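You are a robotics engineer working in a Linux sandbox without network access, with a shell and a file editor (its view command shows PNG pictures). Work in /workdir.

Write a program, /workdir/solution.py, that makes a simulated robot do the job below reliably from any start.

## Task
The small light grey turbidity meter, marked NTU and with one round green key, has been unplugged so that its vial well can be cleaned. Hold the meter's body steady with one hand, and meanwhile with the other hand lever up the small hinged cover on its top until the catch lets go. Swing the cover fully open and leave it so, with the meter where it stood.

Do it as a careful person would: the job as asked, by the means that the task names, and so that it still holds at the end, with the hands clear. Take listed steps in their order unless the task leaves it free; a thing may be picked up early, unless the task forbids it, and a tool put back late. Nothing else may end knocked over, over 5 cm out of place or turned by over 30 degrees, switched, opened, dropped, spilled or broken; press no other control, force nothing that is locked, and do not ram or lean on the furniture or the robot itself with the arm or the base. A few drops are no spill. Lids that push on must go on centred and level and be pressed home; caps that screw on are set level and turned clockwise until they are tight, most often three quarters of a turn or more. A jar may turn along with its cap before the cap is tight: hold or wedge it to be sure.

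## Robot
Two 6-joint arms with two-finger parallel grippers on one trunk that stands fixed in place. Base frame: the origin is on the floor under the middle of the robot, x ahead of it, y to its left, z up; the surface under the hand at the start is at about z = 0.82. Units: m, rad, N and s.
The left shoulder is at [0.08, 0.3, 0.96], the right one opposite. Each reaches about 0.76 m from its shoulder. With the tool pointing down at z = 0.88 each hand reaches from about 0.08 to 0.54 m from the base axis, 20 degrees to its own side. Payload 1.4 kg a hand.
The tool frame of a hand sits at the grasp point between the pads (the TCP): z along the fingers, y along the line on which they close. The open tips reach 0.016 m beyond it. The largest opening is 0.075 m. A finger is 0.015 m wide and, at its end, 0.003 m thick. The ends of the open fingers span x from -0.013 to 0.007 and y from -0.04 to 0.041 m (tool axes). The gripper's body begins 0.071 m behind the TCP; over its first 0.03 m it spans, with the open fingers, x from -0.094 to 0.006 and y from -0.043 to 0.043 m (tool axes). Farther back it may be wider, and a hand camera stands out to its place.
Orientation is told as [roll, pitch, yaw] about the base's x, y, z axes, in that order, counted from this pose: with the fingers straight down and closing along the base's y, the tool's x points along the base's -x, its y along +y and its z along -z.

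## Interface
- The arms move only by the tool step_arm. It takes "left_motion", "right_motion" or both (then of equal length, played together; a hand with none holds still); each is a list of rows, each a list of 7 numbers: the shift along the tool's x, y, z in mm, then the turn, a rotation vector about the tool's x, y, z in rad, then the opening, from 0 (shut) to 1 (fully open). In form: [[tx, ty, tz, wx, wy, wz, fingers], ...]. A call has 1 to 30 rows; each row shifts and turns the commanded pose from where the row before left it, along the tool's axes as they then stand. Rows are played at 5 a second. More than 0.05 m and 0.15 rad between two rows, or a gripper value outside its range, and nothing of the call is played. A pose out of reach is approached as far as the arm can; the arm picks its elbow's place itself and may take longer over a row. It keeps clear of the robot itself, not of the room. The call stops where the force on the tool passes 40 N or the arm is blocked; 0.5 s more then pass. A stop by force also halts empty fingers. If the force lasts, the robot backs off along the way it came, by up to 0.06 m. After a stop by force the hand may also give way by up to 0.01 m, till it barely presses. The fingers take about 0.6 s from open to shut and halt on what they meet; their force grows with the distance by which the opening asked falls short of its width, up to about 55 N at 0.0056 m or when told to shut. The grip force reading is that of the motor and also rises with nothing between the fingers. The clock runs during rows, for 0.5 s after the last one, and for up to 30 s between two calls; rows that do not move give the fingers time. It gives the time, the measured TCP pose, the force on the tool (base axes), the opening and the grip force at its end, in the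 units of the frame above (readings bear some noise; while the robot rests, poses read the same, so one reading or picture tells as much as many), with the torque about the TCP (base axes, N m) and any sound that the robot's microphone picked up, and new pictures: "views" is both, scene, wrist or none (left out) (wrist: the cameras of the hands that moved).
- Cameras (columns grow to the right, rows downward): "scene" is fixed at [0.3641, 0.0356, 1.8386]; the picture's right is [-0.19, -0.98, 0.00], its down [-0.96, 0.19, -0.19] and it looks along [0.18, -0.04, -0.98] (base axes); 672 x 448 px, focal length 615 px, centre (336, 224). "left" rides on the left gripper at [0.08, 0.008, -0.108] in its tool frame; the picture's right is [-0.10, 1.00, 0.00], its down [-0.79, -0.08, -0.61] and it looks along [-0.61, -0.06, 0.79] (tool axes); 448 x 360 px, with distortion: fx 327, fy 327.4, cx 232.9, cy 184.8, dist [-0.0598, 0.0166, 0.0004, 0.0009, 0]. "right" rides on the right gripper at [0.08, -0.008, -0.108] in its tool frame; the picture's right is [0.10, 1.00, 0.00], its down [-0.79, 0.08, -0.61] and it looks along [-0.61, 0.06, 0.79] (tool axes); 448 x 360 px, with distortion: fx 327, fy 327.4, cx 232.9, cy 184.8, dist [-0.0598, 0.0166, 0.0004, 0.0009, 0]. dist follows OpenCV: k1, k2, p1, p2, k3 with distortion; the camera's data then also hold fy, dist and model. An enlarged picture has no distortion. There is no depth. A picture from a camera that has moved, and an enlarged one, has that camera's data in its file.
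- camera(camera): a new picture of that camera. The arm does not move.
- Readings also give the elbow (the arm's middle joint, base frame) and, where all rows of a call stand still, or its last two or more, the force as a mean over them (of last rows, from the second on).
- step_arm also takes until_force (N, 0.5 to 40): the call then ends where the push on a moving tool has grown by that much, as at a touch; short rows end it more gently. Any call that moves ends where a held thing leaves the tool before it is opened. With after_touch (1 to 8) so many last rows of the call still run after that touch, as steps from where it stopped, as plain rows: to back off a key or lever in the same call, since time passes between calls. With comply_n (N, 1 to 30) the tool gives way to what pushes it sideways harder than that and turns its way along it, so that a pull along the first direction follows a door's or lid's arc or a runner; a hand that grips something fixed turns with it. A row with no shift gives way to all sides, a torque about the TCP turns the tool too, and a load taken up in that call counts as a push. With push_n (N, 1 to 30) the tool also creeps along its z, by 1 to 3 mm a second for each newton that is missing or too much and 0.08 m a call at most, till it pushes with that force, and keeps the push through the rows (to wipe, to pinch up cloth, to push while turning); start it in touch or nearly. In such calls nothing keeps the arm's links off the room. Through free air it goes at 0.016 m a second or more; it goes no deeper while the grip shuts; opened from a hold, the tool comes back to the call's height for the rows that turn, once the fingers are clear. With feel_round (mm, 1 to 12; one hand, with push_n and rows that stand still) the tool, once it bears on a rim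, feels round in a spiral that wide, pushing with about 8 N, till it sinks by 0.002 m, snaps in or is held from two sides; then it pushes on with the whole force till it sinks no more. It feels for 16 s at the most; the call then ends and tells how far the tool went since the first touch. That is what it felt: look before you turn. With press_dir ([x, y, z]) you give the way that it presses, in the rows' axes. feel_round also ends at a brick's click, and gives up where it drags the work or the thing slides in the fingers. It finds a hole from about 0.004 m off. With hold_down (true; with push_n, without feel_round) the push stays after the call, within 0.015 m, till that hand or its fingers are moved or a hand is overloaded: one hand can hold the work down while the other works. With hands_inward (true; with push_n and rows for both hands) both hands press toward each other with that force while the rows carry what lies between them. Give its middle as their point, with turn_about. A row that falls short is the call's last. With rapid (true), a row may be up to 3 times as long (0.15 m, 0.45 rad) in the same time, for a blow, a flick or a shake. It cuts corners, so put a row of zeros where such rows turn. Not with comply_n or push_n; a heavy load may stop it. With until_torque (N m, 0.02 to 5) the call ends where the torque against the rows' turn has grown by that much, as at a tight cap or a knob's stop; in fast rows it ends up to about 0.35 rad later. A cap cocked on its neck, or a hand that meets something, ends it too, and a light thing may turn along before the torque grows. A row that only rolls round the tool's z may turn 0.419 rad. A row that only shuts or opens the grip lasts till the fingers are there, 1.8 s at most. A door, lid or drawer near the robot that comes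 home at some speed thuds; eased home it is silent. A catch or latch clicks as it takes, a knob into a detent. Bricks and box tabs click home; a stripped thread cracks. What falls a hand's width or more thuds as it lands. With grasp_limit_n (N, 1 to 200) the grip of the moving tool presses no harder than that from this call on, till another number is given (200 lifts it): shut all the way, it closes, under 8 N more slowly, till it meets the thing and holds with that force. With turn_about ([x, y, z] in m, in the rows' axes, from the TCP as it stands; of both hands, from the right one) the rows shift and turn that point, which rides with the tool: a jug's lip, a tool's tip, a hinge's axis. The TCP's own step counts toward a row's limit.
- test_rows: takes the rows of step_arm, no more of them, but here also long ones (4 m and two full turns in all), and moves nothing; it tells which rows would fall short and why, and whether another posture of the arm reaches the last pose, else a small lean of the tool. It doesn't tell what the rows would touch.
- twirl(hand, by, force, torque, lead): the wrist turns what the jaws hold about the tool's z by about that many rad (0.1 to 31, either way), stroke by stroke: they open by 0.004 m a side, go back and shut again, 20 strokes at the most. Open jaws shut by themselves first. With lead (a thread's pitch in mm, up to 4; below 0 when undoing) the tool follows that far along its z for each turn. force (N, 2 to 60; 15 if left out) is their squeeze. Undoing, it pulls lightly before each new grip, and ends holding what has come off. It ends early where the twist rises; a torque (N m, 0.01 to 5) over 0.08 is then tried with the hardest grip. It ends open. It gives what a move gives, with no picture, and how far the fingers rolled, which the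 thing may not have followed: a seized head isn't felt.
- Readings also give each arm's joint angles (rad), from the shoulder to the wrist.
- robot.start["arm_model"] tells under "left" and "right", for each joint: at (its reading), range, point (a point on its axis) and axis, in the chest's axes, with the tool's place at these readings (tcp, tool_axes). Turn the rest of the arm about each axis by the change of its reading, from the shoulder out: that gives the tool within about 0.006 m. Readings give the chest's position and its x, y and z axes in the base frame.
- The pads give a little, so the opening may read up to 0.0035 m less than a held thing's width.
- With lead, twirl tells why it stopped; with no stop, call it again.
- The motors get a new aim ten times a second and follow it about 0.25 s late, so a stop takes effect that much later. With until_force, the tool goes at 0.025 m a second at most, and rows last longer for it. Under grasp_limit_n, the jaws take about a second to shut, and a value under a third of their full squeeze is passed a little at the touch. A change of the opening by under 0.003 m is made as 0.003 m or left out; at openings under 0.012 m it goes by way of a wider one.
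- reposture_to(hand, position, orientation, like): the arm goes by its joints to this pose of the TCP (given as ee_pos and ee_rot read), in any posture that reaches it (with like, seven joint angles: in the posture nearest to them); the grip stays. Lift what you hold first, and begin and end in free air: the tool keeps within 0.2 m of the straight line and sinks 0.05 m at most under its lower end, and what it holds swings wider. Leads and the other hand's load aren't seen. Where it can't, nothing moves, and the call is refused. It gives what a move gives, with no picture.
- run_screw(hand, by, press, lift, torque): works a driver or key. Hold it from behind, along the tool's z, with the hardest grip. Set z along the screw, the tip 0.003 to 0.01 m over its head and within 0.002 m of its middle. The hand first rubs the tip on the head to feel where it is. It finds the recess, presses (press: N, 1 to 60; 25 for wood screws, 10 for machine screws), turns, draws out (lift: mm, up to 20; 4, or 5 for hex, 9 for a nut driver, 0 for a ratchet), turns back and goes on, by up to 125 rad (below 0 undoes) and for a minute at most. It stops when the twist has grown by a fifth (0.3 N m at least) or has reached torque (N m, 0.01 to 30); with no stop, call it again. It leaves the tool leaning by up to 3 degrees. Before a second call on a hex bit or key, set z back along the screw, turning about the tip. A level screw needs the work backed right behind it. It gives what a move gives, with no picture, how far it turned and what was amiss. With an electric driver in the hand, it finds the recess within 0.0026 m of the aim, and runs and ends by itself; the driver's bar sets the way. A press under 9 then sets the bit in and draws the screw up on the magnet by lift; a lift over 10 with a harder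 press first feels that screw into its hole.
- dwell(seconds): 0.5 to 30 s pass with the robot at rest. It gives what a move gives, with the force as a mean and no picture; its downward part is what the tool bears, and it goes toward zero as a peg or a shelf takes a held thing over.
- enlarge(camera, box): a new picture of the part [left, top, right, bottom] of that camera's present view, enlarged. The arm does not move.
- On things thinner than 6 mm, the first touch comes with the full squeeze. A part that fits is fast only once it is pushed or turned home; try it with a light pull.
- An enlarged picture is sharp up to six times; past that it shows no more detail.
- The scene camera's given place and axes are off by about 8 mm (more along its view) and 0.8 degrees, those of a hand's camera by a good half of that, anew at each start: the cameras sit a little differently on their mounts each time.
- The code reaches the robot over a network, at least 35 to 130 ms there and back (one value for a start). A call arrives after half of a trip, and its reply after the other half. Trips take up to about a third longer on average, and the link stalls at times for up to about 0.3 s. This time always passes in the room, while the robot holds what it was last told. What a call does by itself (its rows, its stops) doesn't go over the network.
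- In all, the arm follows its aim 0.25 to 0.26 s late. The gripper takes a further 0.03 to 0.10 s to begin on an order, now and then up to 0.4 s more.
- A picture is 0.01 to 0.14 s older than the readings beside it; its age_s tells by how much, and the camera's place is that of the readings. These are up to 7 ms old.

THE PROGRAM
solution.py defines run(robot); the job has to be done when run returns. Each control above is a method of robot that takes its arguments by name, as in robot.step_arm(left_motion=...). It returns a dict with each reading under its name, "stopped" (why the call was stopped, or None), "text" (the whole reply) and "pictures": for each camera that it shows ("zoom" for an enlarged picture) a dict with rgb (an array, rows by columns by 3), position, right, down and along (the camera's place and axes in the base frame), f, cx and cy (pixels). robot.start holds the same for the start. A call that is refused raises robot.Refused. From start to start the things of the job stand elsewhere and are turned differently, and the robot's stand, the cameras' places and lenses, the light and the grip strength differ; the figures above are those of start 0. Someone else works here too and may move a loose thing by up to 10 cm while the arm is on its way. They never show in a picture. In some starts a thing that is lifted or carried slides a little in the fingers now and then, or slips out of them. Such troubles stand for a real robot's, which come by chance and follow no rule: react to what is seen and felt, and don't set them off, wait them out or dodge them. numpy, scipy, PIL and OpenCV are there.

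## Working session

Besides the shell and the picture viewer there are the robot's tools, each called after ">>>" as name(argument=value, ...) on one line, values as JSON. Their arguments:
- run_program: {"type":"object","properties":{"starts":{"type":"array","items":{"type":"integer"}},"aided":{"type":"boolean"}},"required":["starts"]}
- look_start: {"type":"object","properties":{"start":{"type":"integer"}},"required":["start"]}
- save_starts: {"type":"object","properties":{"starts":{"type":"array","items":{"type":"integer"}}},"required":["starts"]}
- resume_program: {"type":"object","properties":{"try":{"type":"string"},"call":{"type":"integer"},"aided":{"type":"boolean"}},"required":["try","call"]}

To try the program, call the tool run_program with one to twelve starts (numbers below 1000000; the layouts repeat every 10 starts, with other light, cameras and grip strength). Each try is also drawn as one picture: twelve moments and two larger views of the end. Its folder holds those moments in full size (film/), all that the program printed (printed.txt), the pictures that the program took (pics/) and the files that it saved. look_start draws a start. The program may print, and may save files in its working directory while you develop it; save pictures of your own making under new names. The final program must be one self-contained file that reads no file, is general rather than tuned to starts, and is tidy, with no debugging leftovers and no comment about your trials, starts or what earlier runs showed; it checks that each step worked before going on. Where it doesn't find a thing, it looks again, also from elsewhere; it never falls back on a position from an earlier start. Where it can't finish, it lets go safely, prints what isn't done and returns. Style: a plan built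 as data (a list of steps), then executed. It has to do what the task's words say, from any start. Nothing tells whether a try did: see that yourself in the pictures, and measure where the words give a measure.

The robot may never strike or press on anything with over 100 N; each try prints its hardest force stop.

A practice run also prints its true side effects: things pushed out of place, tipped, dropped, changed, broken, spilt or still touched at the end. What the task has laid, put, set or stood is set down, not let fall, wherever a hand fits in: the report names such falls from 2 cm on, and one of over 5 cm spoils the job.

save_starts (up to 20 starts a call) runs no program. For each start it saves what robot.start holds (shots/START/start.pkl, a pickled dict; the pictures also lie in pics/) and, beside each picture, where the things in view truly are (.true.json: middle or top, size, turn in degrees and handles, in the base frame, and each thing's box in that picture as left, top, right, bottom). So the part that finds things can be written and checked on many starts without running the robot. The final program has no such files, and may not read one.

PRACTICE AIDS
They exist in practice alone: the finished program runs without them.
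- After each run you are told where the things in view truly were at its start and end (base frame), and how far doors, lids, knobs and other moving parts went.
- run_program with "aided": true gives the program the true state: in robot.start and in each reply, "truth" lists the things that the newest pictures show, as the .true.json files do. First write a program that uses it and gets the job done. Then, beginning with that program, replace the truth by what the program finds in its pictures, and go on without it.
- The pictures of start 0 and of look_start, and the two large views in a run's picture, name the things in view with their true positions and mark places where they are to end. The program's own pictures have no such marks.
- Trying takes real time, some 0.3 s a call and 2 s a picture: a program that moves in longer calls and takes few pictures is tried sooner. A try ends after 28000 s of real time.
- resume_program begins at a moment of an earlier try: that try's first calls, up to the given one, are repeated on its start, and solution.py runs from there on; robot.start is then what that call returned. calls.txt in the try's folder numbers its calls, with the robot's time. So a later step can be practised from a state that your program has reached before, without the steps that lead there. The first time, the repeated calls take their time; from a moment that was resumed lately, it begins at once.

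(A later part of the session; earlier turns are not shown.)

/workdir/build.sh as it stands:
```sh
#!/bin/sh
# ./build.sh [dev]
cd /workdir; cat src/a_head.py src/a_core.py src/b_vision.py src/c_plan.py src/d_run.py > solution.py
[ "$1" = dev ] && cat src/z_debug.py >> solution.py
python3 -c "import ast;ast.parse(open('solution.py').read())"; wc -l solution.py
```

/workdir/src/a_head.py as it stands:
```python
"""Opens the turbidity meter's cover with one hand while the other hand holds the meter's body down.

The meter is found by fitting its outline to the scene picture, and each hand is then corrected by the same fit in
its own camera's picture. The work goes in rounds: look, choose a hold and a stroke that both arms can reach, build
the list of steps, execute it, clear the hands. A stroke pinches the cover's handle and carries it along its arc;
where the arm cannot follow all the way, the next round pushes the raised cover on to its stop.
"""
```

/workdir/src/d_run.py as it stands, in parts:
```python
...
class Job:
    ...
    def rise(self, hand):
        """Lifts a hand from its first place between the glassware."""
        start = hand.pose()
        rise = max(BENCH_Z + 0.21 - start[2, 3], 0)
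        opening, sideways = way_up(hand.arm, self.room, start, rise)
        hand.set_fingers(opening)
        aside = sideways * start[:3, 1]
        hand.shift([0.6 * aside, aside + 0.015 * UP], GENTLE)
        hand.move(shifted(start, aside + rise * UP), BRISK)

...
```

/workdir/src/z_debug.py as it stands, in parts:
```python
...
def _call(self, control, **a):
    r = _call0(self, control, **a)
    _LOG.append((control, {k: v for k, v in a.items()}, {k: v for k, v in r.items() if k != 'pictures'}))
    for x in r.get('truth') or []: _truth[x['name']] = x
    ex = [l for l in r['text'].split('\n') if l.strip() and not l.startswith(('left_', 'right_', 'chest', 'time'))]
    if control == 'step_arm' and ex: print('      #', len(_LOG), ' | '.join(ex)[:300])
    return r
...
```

```bash
cd /workdir && cat runs/008_start3/debug.txt
```

```text
  1 t0 cpu0.1 look_around  
      way_up (0.075, 0.0)
      # 2 left joints allow a turn about the tool's z of: [2.094, -2.094]
      # 3 left hand out of reach, approached as far as the arm can: row 7 (row 7: joint 4 at its end (1 is at the shoulder); short by 0.022 m and 0.0 rad) | left joints allow a turn about the tool's z of: [2.094, -2.094]
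  3 t4 cpu0.0 rise left 
      # 4 left joints allow a turn about the tool's z of: [2.094, -2.094]
  4 t7 cpu0.0 rest left 
      mount #5 q 0.75 d [-2.8 -3.8  5.4]
  5 t7 cpu0.3 calibrate_camera left 
      way_up (0.0, np.float64(-0.010000000000000002))
      # 6 right joints allow a turn about the tool's z of: [2.094, -2.094]
      # 7 right joints allow a turn about the tool's z of: [2.094, -2.094]
      # 8 right hand out of reach, approached as far as the arm can: row 7 (row 7: joint 4 at its end (1 is at the shoulder); short by 0.022 m and 0.0 rad) | right joints allow a turn about the tool's z of: [2.094, -2.094]
  8 t16 cpu0.0 rise right 
      # 9 right joints allow a turn about the tool's z of: [2.094, -2.094]
  9 t19 cpu0.0 rest right 
      # 10 right joints allow a turn about the tool's z of: [2.094, -2.094]
      mount #11 q 0.71 d [-3.5  0.1 -1.7]
 11 t21 cpu0.2 calibrate_camera right 
 11 t21 cpu0.0 withdraw left 
 11 t21 cpu0.0 rest left 
 11 t21 cpu0.0 withdraw right 
 11 t21 cpu0.0 rest right 
      search #12 n 713 sup 0.81 at [0.503 0.05 ] 23.3
      cover #13 n 693 sup 0.86 cover sup 0.81 angle 0.1
 13 t21 cpu3.8 survey  meter [0.503 0.05 ] 23.3 angle 0.0 disp (array([ 0.573, -0.215]), 180) TRUE [0.503, 0.051, 0.862] lid -0.0
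      # 14 right joints allow a turn about the tool's z of: [2.094, -2.094]
      # 15 right joints allow a turn about the tool's z of: [1.396, -2.793]
 15 t41 cpu0.1 come_over right hold end 0 cost 0.23 q [0.424 0.686 0.    0.895 1.197 1.18  0.592]
      search #16 n 598 sup 0.78 at [0.503 0.049] 23.3
 16 t41 cpu1.1 confirm_meter  meter [0.503 0.05 ] 23.3 angle 0.0 disp (array([ 0.573, -0.215]), 180) TRUE [0.503, 0.051, 0.862] lid -0.0
      sight #17 n 433 sup 0.84 x [-29. -32.   0.   6.  -4.  -1.] angle 0.0
 17 t41 cpu1.5 sight right perr [-0.4  1.4  1.4] rerr [-1.2 -0.8 -2. ]
      # 18 right joints allow a turn about the tool's z of: [1.396, -2.618]
 18 t47 cpu0.0 approach right miss [-0.2  0.8  1.8]
      search #19 n 596 sup 0.78 at [0.503 0.049] 23.3
 19 t47 cpu1.8 confirm_meter  meter [0.503 0.05 ] 23.3 angle 0.0 disp (array([ 0.573, -0.215]), 180) TRUE [0.503, 0.051, 0.862] lid -0.0
      sight #20 n 362 sup 0.73 x [12. -6.  1.  1.  0. -2.] angle 0.0
 20 t47 cpu1.0 sight right perr [-2.6  1.9  1.9] rerr [-1.4 -0.1 -1.9]
      # 21 right joints allow a turn about the tool's z of: [1.396, -2.618]
 21 t53 cpu0.0 approach right miss [-1.1 -0.2  0.8]
      # 22 right joints allow a turn about the tool's z of: [1.396, -2.618]
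 22 t56 cpu0.0 hold_down right tip [-0.067 -0.043  0.071] d [0.003] F [-1.4 -2.6 11.5]
      # 23 left joints allow a turn about the tool's z of: [2.094, -2.094]
      # 24 left joints allow a turn about the tool's z of: [3.142, -1.047]
 24 t64 cpu0.0 come_over left grip end 90 cost 0.51 q [0.517 0.321 0.    1.293 0.993 1.836 0.92 ]
      sight #25 n 228 sup 0.74 x [-27.  39.  -5.  -6.  -2.  -1.] angle 0.0
 25 t64 cpu1.6 sight left perr [ 0.  -0.7  1.9] rerr [ 0.8 -0.8  2.5]
      # 26 left joints allow a turn about the tool's z of: [2.967, -1.047]
      # 27 left joints allow a turn about the tool's z of: [2.967, -1.047]
 27 t69 cpu0.0 approach left miss [ 0.1 -0.1 -0.2]
      sight #28 n 348 sup 0.70 x [ 3.  2.  3. -1. -0. -1.] angle 0.0
 28 t69 cpu0.7 sight left perr [-0.8 -2.3  1.8] rerr [ 0.9 -0.6  2.4]
      # 29 left joints allow a turn about the tool's z of: [2.967, -1.047]
 29 t71 cpu0.0 approach left miss [-0.2 -0.1 -0.6]
      # 30 left joints allow a turn about the tool's z of: [2.967, -1.222]
      # 31 left joints allow a turn about the tool's z of: [2.967, -1.222]
 31 t74 cpu0.0 approach left miss [0.6 0.3 0.2]
      sight #32 n 351 sup 0.69 x [-1. -1.  3. -0. -0. -0.] angle -0.0
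 32 t74 cpu0.8 sight left perr [-1.  -2.5  2. ] rerr [ 1.1 -0.6  2.3]
      # 33 left joints allow a turn about the tool's z of: [2.967, -1.222]
 33 t76 cpu0.0 approach left miss [0.4 0.1 0.1]
 33 t76 cpu0.0 check_hold right tip [-0.067 -0.043  0.07 ] d [0.002] F [-2.1 -5.8 13.5]
      # 34 left joints allow a turn about the tool's z of: [2.967, -1.222]
      # 35 left joints allow a turn about the tool's z of: [2.967, -1.222]
 35 t80 cpu0.0 pinch left w 0.0086 F [-2.3  1.   0.3] holdF [-0.1 -5.3 13.3] angle 0
      # 36 left joints allow a turn about the tool's z of: [3.142, -0.873]
      # 37 left joints allow a turn about the tool's z of: [3.142, -0.873]
      # 38 left joints allow a turn about the tool's z of: [3.142, -0.873]
      # 39 left joints allow a turn about the tool's z of: [3.142, -0.873]
      # 40 left joints allow a turn about the tool's z of: [3.142, -0.873]
 40 t91 cpu0.0 swing left w 0.0088 F [-2.  -0.3  0.8] holdF [-0.4 -5.4 13.9] angle 90
 40 t91 cpu0.0 check_pinch left w 0.0088 F [-2.  -0.3  0.8] holdF [-0.4 -5.4 13.9] angle 90
      # 41 left joints allow a turn about the tool's z of: [3.142, -0.873]
      # 42 left joints allow a turn about the tool's z of: [3.142, -0.873]
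 42 t95 cpu0.0 withdraw left 
      # 43 left joints allow a turn about the tool's z of: [2.094, -2.269]
 43 t98 cpu0.0 rest left 
      # 44 right joints allow a turn about the tool's z of: [1.396, -2.618]
 44 t101 cpu0.0 withdraw right 
      # 45 right joints allow a turn about the tool's z of: [2.094, -2.094]
 45 t106 cpu0.1 rest right 
      search #46 n 660 sup 0.76 at [0.5   0.051] 23.4
      cover #47 n 660 sup 0.78 cover sup 0.50 angle 90.5
 47 t106 cpu6.1 survey  meter [0.5   0.051] 23.4 angle 90.0 disp (array([ 0.573, -0.215]), 180) TRUE [0.503, 0.051, 0.862] lid 90.0
The cover is fully open and the hands are clear.
```

View /workdir/runs/008_start3/film.png

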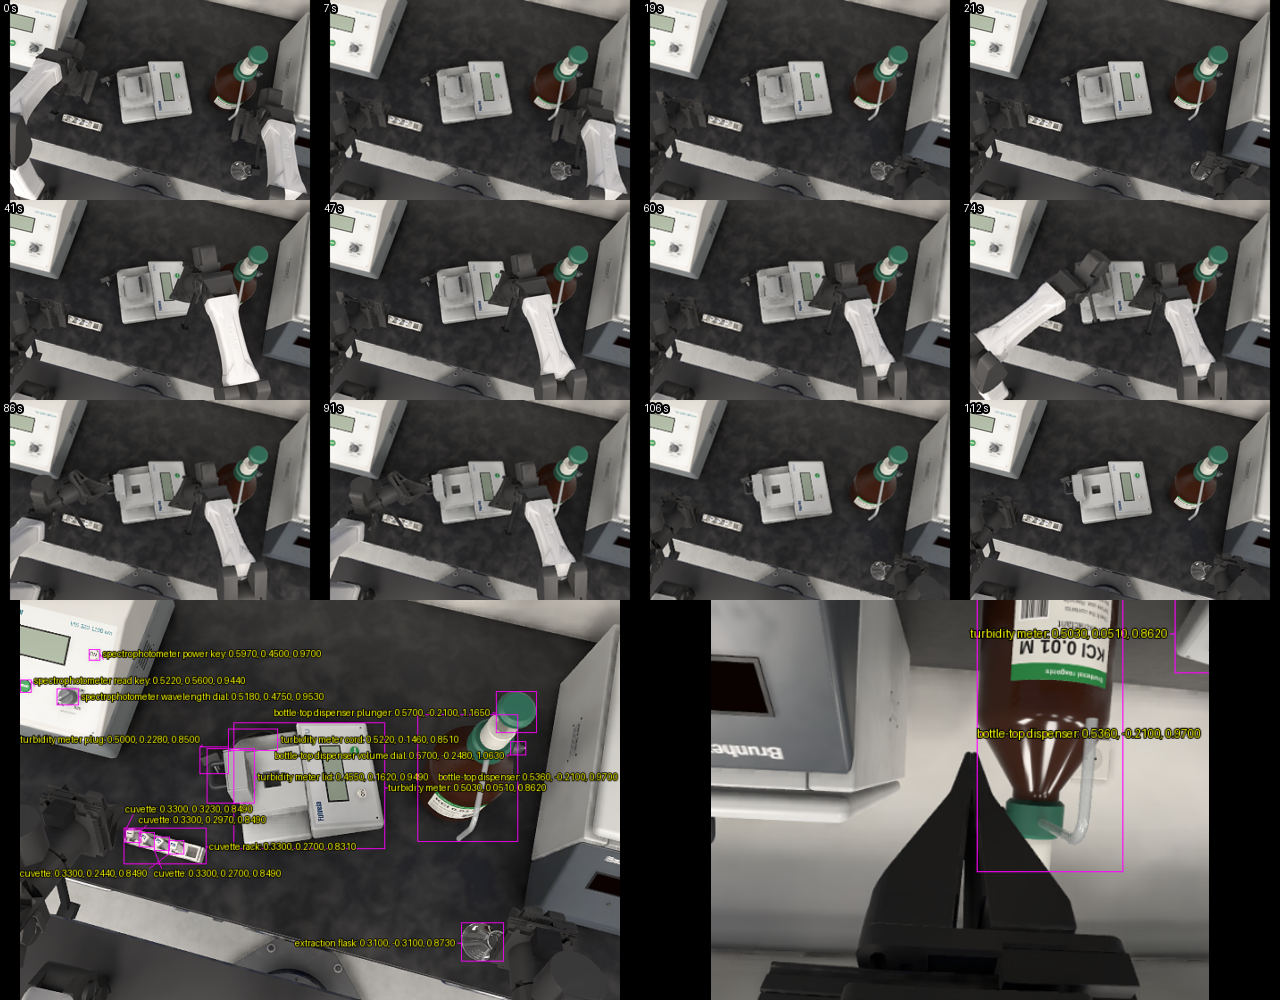

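```bash
cd /workdir && sed -i 's/rise = max(BENCH_Z + 0.21 - start\[2, 3\], 0)/rise = max(BENCH_Z + 0.18 - start[2, 3], 0)/' src/d_run.py && sed -i "s/not l.startswith(('left_', 'right_', 'chest', 'time'))\]/not l.startswith(('left_', 'right_', 'chest', 'time')) and 'joints allow' not in l]/; s/^            print(f\"{len(_LOG):3d}/            if n not in ('withdraw', 'rest', 'rise', 'look_around', 'calibrate_camera'): print(f\"{len(_LOG):3d}/" src/z_debug.py && ./build.sh dev
```

```text
1329 solution.py
```

>>> run_program(starts=[1,9,8,5])

```text
start 1: the program ran to its end; ended at 168 s after 75 calls; force stops 0; side effects: none; picture: runs/009_start1/film.png
truly, at the start (base frame, m): turbidity meter middle [0.536, -0.005, 0.862], turned -87.0 degrees; turbidity meter lid middle [0.593, -0.003, 0.933], turned to -0.0 degrees (shut 0.0, open 90.0); cuvette middle [0.33, 0.273, 0.849], turned -84.0 degrees; cuvette middle [0.33, 0.247, 0.849], turned -113.0 degrees; extraction flask middle [0.31, -0.36, 0.873], turned -90.0 degrees; cuvette middle [0.33, 0.22, 0.849], turned -113.0 degrees; cuvette rack middle [0.33, 0.22, 0.831], turned -90.0 degrees; cuvette middle [0.33, 0.194, 0.849], turned -89.0 degrees; bottle-top dispenser middle [0.536, -0.26, 0.97], turned -90.0 degrees; spectrophotometer wavelength dial middle [0.518, 0.425, 0.953], turned to 0.0 degrees (shut 0.0, open 270.0); spectrophotometer power key middle [0.597, 0.4, 0.97], slid to -0.0 (shut 0.0, open 0.002); bottle-top dispenser volume dial middle [0.57, -0.298, 1.063], turned to 90.0 degrees (shut 0.0, open 180.0); spectrophotometer read key middle [0.522, 0.51, 0.944], slid to -0.0 (shut 0.0, open 0.002); turbidity meter read key middle [0.445, -0.05, 0.874], slid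 to -0.0 (shut 0.0, open 0.002); turbidity meter power key middle [0.441, 0.03, 0.874], slid to -0.0 (shut 0.0, open 0.002); bottle-top dispenser plunger middle [0.57, -0.26, 1.165], slid to -0.0 (shut 0.0, open 0.035)
truly, at the end (base frame, m): turbidity meter middle [0.536, -0.005, 0.862], turned -87.0 degrees; turbidity meter lid middle [0.657, 0.001, 0.949], turned to 90.0 degrees (shut 0.0, open 90.0); cuvette middle [0.33, 0.273, 0.849], turned -84.0 degrees; cuvette middle [0.33, 0.247, 0.849], turned -113.0 degrees; extraction flask middle [0.31, -0.36, 0.873], turned -90.0 degrees; cuvette middle [0.33, 0.22, 0.849], turned -113.0 degrees; cuvette middle [0.33, 0.194, 0.849], turned -89.0 degrees; cuvette rack middle [0.33, 0.22, 0.831], turned -90.0 degrees; spectrophotometer wavelength dial middle [0.518, 0.425, 0.953], turned to 0.0 degrees (shut 0.0, open 270.0); bottle-top dispenser volume dial middle [0.57, -0.298, 1.063], turned to 90.0 degrees (shut 0.0, open 180.0); bottle-top dispenser middle [0.536, -0.26, 0.97], turned -90.0 degrees; bottle-top dispenser plunger middle [0.57, -0.26, 1.165], slid to -0.0 (shut 0.0, open 0.035); spectrophotometer power key middle [0.597, 0.4, 0.97], slid to -0.0 (shut 0.0, open 0.002); spectrophotometer read key middle [0.522, 0.51, 0.944], slid to -0.0 (shut 0.0, open 0.002); turbidity meter read key middle [0.445, -0.05, 0.874], slid to -0.0 (shut 0.0, open 0.002); turbidity meter power key middle [0.442, 0.03, 0.874], slid to -0.0 (shut 0.0, open 0.002)
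truly, parts that move: turbidity meter lid turns from 0 (shut) to 90 (open) degrees: -0 at the start, -0 to 90 on the way, 90 at the end; spectrophotometer wavelength dial turns from 0 (shut) to 270 (open) degrees: 0 at the start, 0 to 0 on the way, 0 at the end; spectrophotometer power key slides from 0 (shut) to 2 (open) mm: -0 at the start, -0 to -0 on the way, -0 at the end; bottle-top dispenser volume dial turns from 0 (shut) to 180 (open) degrees: 90 at the start, 90 to 90 on the way, 90 at the end; spectrophotometer read key slides from 0 (shut) to 2 (open) mm: -0 at the start, -0 to -0 on the way, -0 at the end; turbidity meter read key slides from 0 (shut) to 2 (open) mm: -0 at the start, -0 to -0 on the way, -0 at the end; turbidity meter power key slides from 0 (shut) to 2 (open) mm: -0 at the start, -0 to -0 on the way, -0 at the end; bottle-top dispenser plunger slides from 0 (shut) to 35 (open) mm: -0 at the start, -0 to -0 on the way, -0 at the end
The cover is fully open and the hands are clear.

start 9: the program ran to its end; ended at 106 s after 47 calls; force stops 0; side effects: none; picture: runs/009_start9/film.png
truly, at the start (base frame, m): turbidity meter middle [0.613, 0.035, 0.862], turned -131.0 degrees; turbidity meter lid middle [0.656, -0.002, 0.933], turned to -0.0 degrees (shut 0.0, open 90.0); cuvette middle [0.38, 0.297, 0.849], turned -113.0 degrees; cuvette middle [0.38, 0.323, 0.849], turned -84.0 degrees; extraction flask middle [0.36, -0.31, 0.873], turned -90.0 degrees; cuvette middle [0.38, 0.27, 0.849], turned -113.0 degrees; cuvette rack middle [0.38, 0.27, 0.831], turned -90.0 degrees; cuvette middle [0.38, 0.244, 0.849], turned -89.0 degrees; bottle-top dispenser middle [0.586, -0.21, 0.97], turned -90.0 degrees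; turbidity meter power key middle [0.57, 0.127, 0.874], slid to -0.0 (shut 0.0, open 0.002); spectrophotometer wavelength dial middle [0.568, 0.475, 0.953], turned to 0.0 degrees (shut 0.0, open 270.0); turbidity meter read key middle [0.517, 0.067, 0.874], slid to -0.0 (shut 0.0, open 0.002); spectrophotometer power key middle [0.647, 0.45, 0.97], slid to -0.0 (shut 0.0, open 0.002); spectrophotometer read key middle [0.572, 0.56, 0.944], slid to -0.0 (shut 0.0, open 0.002); bench centrifuge middle [0.656, -0.55, 0.93], turned -90.0 degrees; bottle-top dispenser plunger middle [0.62, -0.21, 1.165], slid to -0.0 (shut 0.0, open 0.035)
truly, at the end (base frame, m): turbidity meter middle [0.613, 0.035, 0.862], turned -132.0 degrees; turbidity meter lid middle [0.666, -0.012, 0.948], turned to 25.0 degrees (shut 0.0, open 90.0); extraction flask middle [0.36, -0.31, 0.873], turned -90.0 degrees; cuvette middle [0.38, 0.297, 0.849], turned -113.0 degrees; cuvette middle [0.38, 0.323, 0.849], turned -84.0 degrees; cuvette middle [0.38, 0.27, 0.849], turned -113.0 degrees; cuvette middle [0.38, 0.244, 0.849], turned -89.0 degrees; cuvette rack middle [0.38, 0.27, 0.831], turned -90.0 degrees; bottle-top dispenser volume dial middle [0.62, -0.248, 1.063], turned to 90.0 degrees (shut 0.0, open 180.0); spectrophotometer wavelength dial middle [0.568, 0.475, 0.953], turned to 0.0 degrees (shut 0.0, open 270.0); bottle-top dispenser middle [0.586, -0.21, 0.97], turned -90.0 degrees; bottle-top dispenser plunger middle [0.62, -0.21, 1.165], slid to -0.0 (shut 0.0, open 0.035); turbidity meter power key middle [0.57, 0.127, 0.874], slid to -0.0 (shut 0.0, open 0.002); turbidity meter read key middle [0.517, 0.067, 0.874], slid to -0.0 (shut 0.0, open 0.002); spectrophotometer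 power key middle [0.647, 0.45, 0.97], slid to -0.0 (shut 0.0, open 0.002); spectrophotometer read key middle [0.572, 0.56, 0.944], slid to -0.0 (shut 0.0, open 0.002)
truly, parts that move: turbidity meter lid turns from 0 (shut) to 90 (open) degrees: -0 at the start, -0 to 36.1 on the way, 25 at the end; turbidity meter power key slides from 0 (shut) to 2 (open) mm: -0 at the start, -0 to -0 on the way, -0 at the end; spectrophotometer wavelength dial turns from 0 (shut) to 270 (open) degrees: 0 at the start, 0 to 0 on the way, 0 at the end; turbidity meter read key slides from 0 (shut) to 2 (open) mm: -0 at the start, -0 to -0 on the way, -0 at the end; spectrophotometer power key slides from 0 (shut) to 2 (open) mm: -0 at the start, -0 to -0 on the way, -0 at the end; spectrophotometer read key slides from 0 (shut) to 2 (open) mm: -0 at the start, -0 to -0 on the way, -0 at the end; bottle-top dispenser plunger slides from 0 (shut) to 35 (open) mm: -0 at the start, -0 to -0 on the way, -0 at the end; bottle-top dispenser volume dial turns from 0 (shut) to 180 (open) degrees: 90 at the start, 90 to 90 on the way, 90 at the end
Not done: the cover was last seen open by 25 of 90 degrees.

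start 8: the program ran to its end; ended at 254 s after 115 calls; force stops 0; side effects: none; picture: runs/009_start8/film.png
truly, at the start (base frame, m): turbidity meter middle [0.618, 0.143, 0.862], turned 146.0 degrees; turbidity meter lid middle [0.586, 0.096, 0.933], turned to -0.0 degrees (shut 0.0, open 90.0); cuvette middle [0.38, 0.294, 0.849], turned -89.0 degrees; cuvette middle [0.38, 0.32, 0.849], turned -113.0 degrees; extraction flask middle [0.36, -0.26, 0.873], turned -90.0 degrees; cuvette rack middle [0.38, 0.32, 0.831], turned -90.0 degrees; cuvette middle [0.38, 0.347, 0.849], turned -113.0 degrees; cuvette middle [0.38, 0.373, 0.849], turned -84.0 degrees; bottle-top dispenser middle [0.586, -0.16, 0.97], turned -90.0 degrees; turbidity meter read key middle [0.637, 0.242, 0.874], slid to -0.0 (shut 0.0, open 0.002); bottle-top dispenser volume dial middle [0.62, -0.198, 1.063], turned to 90.0 degrees (shut 0.0, open 180.0); spectrophotometer wavelength dial middle [0.568, 0.525, 0.953], turned to 0.0 degrees (shut 0.0, open 270.0); turbidity meter power key middle [0.703, 0.198, 0.874], slid to -0.0 (shut 0.0, open 0.002); spectrophotometer power key middle [0.647, 0.5, 0.97], slid to -0.0 (shut 0.0, open 0.002); spectrophotometer read key middle [0.572, 0.61, 0.944], slid to -0.0 (shut 0.0, open 0.002); bottle-top dispenser plunger middle [0.62, -0.16, 1.165], slid to -0.0 (shut 0.0, open 0.035)
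truly, at the end (base frame, m): turbidity meter middle [0.618, 0.143, 0.862], turned 146.0 degrees; turbidity meter lid middle [0.551, 0.044, 0.95], turned to 88.6 degrees (shut 0.0, open 90.0); cuvette middle [0.38, 0.294, 0.849], turned -89.0 degrees; cuvette middle [0.38, 0.32, 0.849], turned -113.0 degrees; cuvette middle [0.38, 0.347, 0.849], turned -113.0 degrees; cuvette middle [0.38, 0.373, 0.849], turned -84.0 degrees; cuvette rack middle [0.38, 0.32, 0.831], turned -90.0 degrees; bottle-top dispenser volume dial middle [0.62, -0.198, 1.063], turned to 90.0 degrees (shut 0.0, open 180.0); bottle-top dispenser middle [0.586, -0.16, 0.97], turned -90.0 degrees; turbidity meter read key middle [0.637, 0.242, 0.874], slid to -0.0 (shut 0.0, open 0.002); spectrophotometer wavelength dial middle [0.568, 0.525, 0.953], turned to 0.0 degrees (shut 0.0, open 270.0); bottle-top dispenser plunger middle [0.62, -0.16, 1.165], slid to -0.0 (shut 0.0, open 0.035); spectrophotometer power key middle [0.647, 0.5, 0.97], slid to -0.0 (shut 0.0, open 0.002); turbidity meter power key middle [0.703, 0.198, 0.874], slid to -0.0 (shut 0.0, open 0.002); spectrophotometer read key middle [0.572, 0.61, 0.944], slid to -0.0 (shut 0.0, open 0.002); bench centrifuge middle [0.656, -0.5, 0.93], turned -90.0 degrees
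truly, parts that move: turbidity meter lid turns from 0 (shut) to 90 (open) degrees: -0 at the start, -0 to 90 on the way, 88.6 at the end; turbidity meter read key slides from 0 (shut) to 2 (open) mm: -0 at the start, -0 to -0 on the way, -0 at the end; bottle-top dispenser volume dial turns from 0 (shut) to 180 (open) degrees: 90 at the start, 90 to 90 on the way, 90 at the end; spectrophotometer wavelength dial turns from 0 (shut) to 270 (open) degrees: 0 at the start, 0 to 0 on the way, 0 at the end; turbidity meter power key slides from 0 (shut) to 2 (open) mm: -0 at the start, -0 to -0 on the way, -0 at the end; spectrophotometer power key slides from 0 (shut) to 2 (open) mm: -0 at the start, -0 to -0 on the way, -0 at the end; spectrophotometer read key slides from 0 (shut) to 2 (open) mm: -0 at the start, -0 to -0 on the way, -0 at the end; bottle-top dispenser plunger slides from 0 (shut) to 35 (open) mm: -0 at the start, -0 to -0 on the way, -0 at the end
Setback: the right hand does not get to its place.
The cover is fully open and the hands are clear.

start 5: the program ran to its end; ended at 165 s after 75 calls; force stops 0; side effects: none; picture: runs/009_start5/film.png
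truly, at the start (base frame, m): turbidity meter middle [0.503, 0.069, 0.862], turned -170.0 degrees; turbidity meter lid middle [0.513, 0.013, 0.933], turned to -0.0 degrees (shut 0.0, open 90.0); cuvette middle [0.38, 0.294, 0.849], turned -89.0 degrees; cuvette middle [0.38, 0.32, 0.849], turned -113.0 degrees; extraction flask middle [0.36, -0.26, 0.873], turned -90.0 degrees; cuvette rack middle [0.38, 0.32, 0.831], turned -90.0 degrees; cuvette middle [0.38, 0.347, 0.849], turned -113.0 degrees; cuvette middle [0.38, 0.373, 0.849], turned -84.0 degrees; turbidity meter read key middle [0.447, 0.153, 0.874], slid to -0.0 (shut 0.0, open 0.002); turbidity meter power key middle [0.526, 0.167, 0.874], slid to -0.0 (shut 0.0, open 0.002); bottle-top dispenser middle [0.586, -0.16, 0.97], turned -90.0 degrees; spectrophotometer wavelength dial middle [0.568, 0.525, 0.953], turned to 0.0 degrees (shut 0.0, open 270.0); bottle-top dispenser volume dial middle [0.62, -0.198, 1.063], turned to 90.0 degrees (shut 0.0, open 180.0); turbidity meter cord middle [0.591, -0.013, 0.836]; turbidity meter plug middle [0.684, -0.013, 0.841], turned -5.0 degrees; bottle-top dispenser plunger middle [0.62, -0.16, 1.165], slid to -0.0 (shut 0.0, open 0.035)
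truly, at the end (base frame, m): turbidity meter middle [0.503, 0.069, 0.862], turned -170.0 degrees; turbidity meter lid middle [0.525, -0.05, 0.949], turned to 90.0 degrees (shut 0.0, open 90.0); extraction flask middle [0.36, -0.26, 0.873], turned -90.0 degrees; cuvette middle [0.38, 0.294, 0.849], turned -89.0 degrees; cuvette middle [0.38, 0.32, 0.849], turned -113.0 degrees; cuvette middle [0.38, 0.347, 0.849], turned -113.0 degrees; cuvette rack middle [0.38, 0.32, 0.831], turned -90.0 degrees; cuvette middle [0.38, 0.373, 0.849], turned -84.0 degrees; turbidity meter read key middle [0.447, 0.153, 0.874], slid to -0.0 (shut 0.0, open 0.002); turbidity meter power key middle [0.526, 0.167, 0.874], slid to -0.0 (shut 0.0, open 0.002); bottle-top dispenser volume dial middle [0.62, -0.198, 1.063], turned to 90.0 degrees (shut 0.0, open 180.0); bottle-top dispenser middle [0.586, -0.16, 0.97], turned -90.0 degrees; bottle-top dispenser plunger middle [0.62, -0.16, 1.165], slid to -0.0 (shut 0.0, open 0.035); spectrophotometer wavelength dial middle [0.568, 0.525, 0.953], turned to 0.0 degrees (shut 0.0, open 270.0); turbidity meter cord middle [0.591, -0.013, 0.835]; bench centrifuge middle [0.656, -0.5, 0.93], turned -90.0 degrees
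truly, parts that move: turbidity meter lid turns from 0 (shut) to 90 (open) degrees: -0 at the start, -0 to 90 on the way, 90 at the end; turbidity meter read key slides from 0 (shut) to 2 (open) mm: -0 at the start, -0 to -0 on the way, -0 at the end; turbidity meter power key slides from 0 (shut) to 2 (open) mm: -0 at the start, -0 to -0 on the way, -0 at the end; spectrophotometer wavelength dial turns from 0 (shut) to 270 (open) degrees: 0 at the start, 0 to 0 on the way, 0 at the end; bottle-top dispenser volume dial turns from 0 (shut) to 180 (open) degrees: 90 at the start, 90 to 90 on the way, 90 at the end; bottle-top dispenser plunger slides from 0 (shut) to 35 (open) mm: -0 at the start, -0 to -0 on the way, -0 at the end; spectrophotometer power key slides from 0 (shut) to 2 (open) mm: -0 at the start, -0 to -0 on the way, -0 at the end
The cover is fully open and the hands are clear.
```

```bash
cd /workdir && cat runs/009_start9/debug.txt | cut -c1-170 | tail -32; echo; cat runs/009_start8/debug.txt | cut -c1-170 | grep -v -e confirm -e 'search #' | tail -n +8
```

```text
 13 t21 cpu4.3 survey  meter [0.608 0.029] -132.2 angle 0.0 disp (array([ 0.615, -0.222]), 180)
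 15 t40 cpu0.0 come_over right hold end 0 cost 1.14 q [ 0.824  0.367  0.     1.709  0.215  1.798 -1.194]
      search #16 n 637 sup 0.86 at [0.608 0.029] -132.1
 16 t40 cpu1.0 confirm_meter  meter [0.608 0.029] -132.2 angle 0.0 disp (array([ 0.615, -0.222]), 180)
      sight #17 n 231 sup 0.92 x [ 25. -16.   7.   8.   9. -11.] angle 0.0
 17 t40 cpu0.9 sight right perr [-10.5  -7.9   3.7] rerr [-0.  -0.4 -1.7]
 18 t45 cpu0.0 approach right miss [1.2 3.5 6. ]
      search #19 n 636 sup 0.85 at [0.608 0.029] -132.1
 19 t45 cpu1.2 confirm_meter  meter [0.608 0.029] -132.2 angle 0.0 disp (array([ 0.615, -0.222]), 180)
      sight #20 n 232 sup 0.87 x [-1. -2. -4.  2.  1.  2.] angle 0.0
 20 t45 cpu0.8 sight right perr [-11.4  -6.6   2.3] rerr [ 0.  -0.7 -1.6]
 21 t50 cpu0.0 approach right miss [-0.4  2.1  0.8]
 22 t54 cpu0.0 hold_down right tip [ 0.051 -0.104  0.053] d [0.006] F [0.1 1.4 7.3]
 24 t62 cpu0.0 come_over left grip end 35 cost 6.19 q [0.38  0.66  0.    1.086 0.503 1.477 1.344]
      sight #25 n 257 sup 0.78 x [  3.  99. -25.  -6.  -5.   4.] angle 0.0
 25 t62 cpu1.2 sight left perr [ 0.1 -1.4 -9.1] rerr [-1.   4.6  3.4]
 26 t66 cpu0.0 approach left miss [-1.2 -0.9  2.1]
      sight #27 n 243 sup 0.73 x [ 5.  2.  0. -1. -0. -0.] angle -0.0
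 27 t66 cpu0.4 sight left perr [-0.  -2.4 -9.4] rerr [-1.1  4.9  3.3]
 28 t67 cpu0.0 approach left miss [-0.2 -1.4  1.1]
 33 t74 cpu0.0 approach left miss [-0.4 -0.4 -2.6]
      sight #34 n 213 sup 0.71 x [-3. -2. -0.  1. -0.  0.] angle -0.0
 34 t74 cpu0.5 sight left perr [-0.1 -2.2 -9.8] rerr [-1.1  4.7  3.4]
 35 t76 cpu0.0 approach left miss [-0.2  0.1 -1.5]
 35 t76 cpu0.0 check_hold right tip [ 0.043 -0.108  0.05 ] d [0.005] F [-4.5 -1.1 10.3]
 37 t80 cpu0.0 pinch left w 0.0086 F [-3.8  2.4  0.5] holdF [-3.8 -1.9 10. ] angle 0
 40 t85 cpu0.0 swing left w 0.0086 F [ 3.1 -0.2  1.4] holdF [-5.1 -1.  10.5] angle 35
 40 t85 cpu0.0 check_pinch left w 0.0086 F [ 3.1 -0.2  1.4] holdF [-5.1 -1.  10.5] angle 35
      search #46 n 653 sup 0.74 at [0.61 0.03] -132.2
      cover #47 n 689 sup 0.85 cover sup 0.64 angle 25.3
 47 t102 cpu3.5 survey  meter [0.61 0.03] -132.2 angle 25.3 disp (array([ 0.613, -0.222]), 175)
Not done: the cover was last seen open by 25 of 90 degrees.

      sight #17 n 461 sup 0.79 x [ 53.  45. -24.  -8.  -3.  -4.] angle 0.0
 17 t41 cpu1.2 sight left perr [-8.5 -2.6 -6.9] rerr [0.6 3.8 1.6]
 18 t47 cpu0.0 approach left miss [-0.3 -1.8 -6.7]
      sight #20 n 419 sup 0.80 x [ 6.  3. -3. -1.  0.  0.] angle -0.1
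 20 t47 cpu0.7 sight left perr [-8.5 -3.2 -7.3] rerr [0.6 4.2 1.7]
 21 t51 cpu0.0 approach left miss [-1.2 -1.2 -1.3]
 22 t55 cpu0.0 hold_down left tip [ 0.057 -0.053  0.068] d [0.004] F [-2.   2.3  8. ]
 24 t64 cpu0.0 come_over right grip end 90 cost 2.27 q [0.698 0.744 0.    0.92  0.592 1.876 1.353]
      sight #25 n 308 sup 0.63 x [ 37. -10. -56. -18.   0.   4.] angle 0.0
 25 t64 cpu0.9 sight right perr [ -2.1 -10.9 -17. ] rerr [-2.4  2.6  1.7]
 30 t73 cpu0.0 approach right miss [-0.7  0.2 -0.4]
      sight #31 n 331 sup 0.70 x [ 0. -1. -4. -1. -2.  1.] angle 0.1
 31 t73 cpu0.5 sight right perr [ -1.4 -10.5 -18.9] rerr [-2.5  2.7  1.7]
 32 t74 cpu0.0 approach right miss [ 1.   0.2 -0.8]
 37 t83 cpu0.0 approach right miss [-4.1  0.8 16.7]
Setback: the right hand does not get to its place.
      cover #43 n 702 sup 0.85 cover sup 0.76 angle 1.7
 43 t99 cpu3.0 survey  meter [0.61  0.141] 146.5 angle 0.0 disp (array([ 0.617, -0.159]), 180)
 44 t110 cpu0.0 come_over left hold end 0 cost 0.29 q [-0.005  0.522  0.     1.218  0.747  1.26   0.634]
      sight #46 n 302 sup 0.84 x [33. 64. -3. -3. -5. -5.] angle 0.0
 46 t110 cpu1.1 sight left perr [-8.2 -1.2 -8. ] rerr [0.3 3.7 1.9]
 47 t115 cpu0.0 approach left miss [ 2.2 -0.6  3.5]
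      sight #49 n 355 sup 0.76 x [ 4.  3. -4.  0.  1. -2.] angle -0.0
 49 t115 cpu0.5 sight left perr [-10.4  -0.8  -7.2] rerr [0.1 4.  2. ]
 50 t120 cpu0.0 approach left miss [-1.5 -2.  -1.1]
 51 t124 cpu0.0 hold_down left tip [ 0.041 -0.064  0.067] d [0.006] F [-0.5  1.2  6.6]
 52 t129 cpu0.0 come_over right grip end 48 cost 3.19 q [ 0.707  0.754  0.     0.908  0.677  1.55  -1.761]
      sight #53 n 477 sup 0.68 x [-54.  54.  19.  13. -12.   2.] angle -0.0
 53 t129 cpu1.2 sight right perr [ -2.2 -12.2 -15.9] rerr [-2.   3.4  2.3]
 54 t133 cpu0.0 approach right miss [-1.6  1.7  0.7]
      sight #55 n 491 sup 0.67 x [ 0.  7. -3. -1. -1.  1.] angle 0.1
 55 t133 cpu0.5 sight right perr [ -1.7 -11.5 -17.1] rerr [-2.4  3.3  2.5]
 58 t136 cpu0.0 approach right miss [ 1.2 -0.3 -1.5]
 60 t140 cpu0.0 approach right miss [ 0.6  0.6 -0.8]
      sight #61 n 459 sup 0.63 x [ 0.  0. -1.  0.  0.  1.] angle 0.1
 61 t140 cpu0.5 sight right perr [ -1.9 -11.2 -17.9] rerr [-2.4  3.2  2.5]
 66 t146 cpu0.0 approach right miss [ 0.1 -0.6 -4.2]
 66 t146 cpu0.0 check_hold left tip [ 0.034 -0.071  0.065] d [0.006] F [-0.1  1.8  8.4]
 68 t150 cpu0.0 pinch right w 0.0086 F [-0.7  0.3  0.5] holdF [0.7 1.7 7.5] angle 0
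 71 t156 cpu0.0 swing right w 0.0086 F [ 3.3  4.  -1.3] holdF [0.7 2.2 8.4] angle 48
 71 t156 cpu0.0 check_pinch right w 0.0086 F [ 3.3  4.  -1.3] holdF [0.7 2.2 8.4] angle 48
      cover #78 n 702 sup 0.87 cover sup 0.82 angle 46.3
 78 t172 cpu3.0 survey  meter [0.614 0.147] 146.6 angle 46.3 disp (array([ 0.617, -0.159]), 180)
 79 t183 cpu0.0 come_over left hold end 46 cost 0.29 q [ 0.009  0.677  0.     0.911  0.997  1.122 -0.291]
      sight #81 n 442 sup 0.80 x [ 60.  38. -37.  -4.  -0.  -6.] angle 46.3
 81 t183 cpu2.2 sight left perr [-6.3  4.1 -6.8] rerr [0.7 4.  2.1]
 82 t190 cpu0.0 approach left miss [ 0.7 -0.7 -7.9]
      sight #84 n 351 sup 0.79 x [ 3. -1. -4.  2. -0. -0.] angle 45.5
 84 t190 cpu0.9 sight left perr [-5.8  5.5 -7.6] rerr [0.6 4.3 2. ]
 85 t195 cpu0.0 approach left miss [ 0.2 -0.6 -1.1]
 86 t199 cpu0.0 hold_down left tip [ 0.054 -0.053  0.07 ] d [0.005] F [0.1 2.7 7.3]
 88 t206 cpu0.0 come_over right grip end 90 cost 0.61 q [ 0.883  0.756  0.     0.901  0.787  2.197 -1.66 ]
      sight #89 n 420 sup 0.84 x [-47.  72. -19.  -1. -11.  12.] angle 46.1
 89 t206 cpu1.9 sight right perr [  4.7  -3.7 -15. ] rerr [-2.8  3.7  2.2]
 90 t210 cpu0.0 approach right miss [ 1.4 -1.1  0.5]
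      sight #91 n 378 sup 0.85 x [ 0.  2. -4.  0. -1.  1.] angle 46.3
 91 t210 cpu0.8 sight right perr [  6.   -3.9 -16.1] rerr [-2.9  3.6  2.3]
 92 t212 cpu0.0 approach right miss [-0.4 -0.1 -2.3]
 94 t215 cpu0.0 approach right miss [1.2 0.3 1. ]
      sight #95 n 359 sup 0.83 x [-4. -1. -1. -1.  2.  0.] angle 46.1
 95 t215 cpu0.9 sight right perr [  4.2  -1.3 -16.1] rerr [-2.8  3.7  2.5]
 99 t221 cpu0.0 approach right miss [ 0.  -0.2 -1.2]
 99 t221 cpu0.0 check_hold left tip [ 0.039 -0.065  0.067] d [0.006] F [0.7 1.1 7.2]
101 t225 cpu0.0 pinch right w 0.0089 F [ 0.1  1.5 -0.3] holdF [-0.3  0.7  6.1] angle 46
108 t236 cpu0.0 swing right w 0.0089 F [-3.1 -2.8  1.1] holdF [0.9 2.5 7.4] angle 90
108 t236 cpu0.0 check_pinch right w 0.0089 F [-3.1 -2.8  1.1] holdF [0.9 2.5 7.4] angle 90
      cover #115 n 684 sup 0.86 cover sup 0.74 angle 89.1
115 t252 cpu3.0 survey  meter [0.614 0.149] 146.6 angle 89.1 disp (array([ 0.617, -0.159]), 180)
The cover is fully open and the hands are clear.
```

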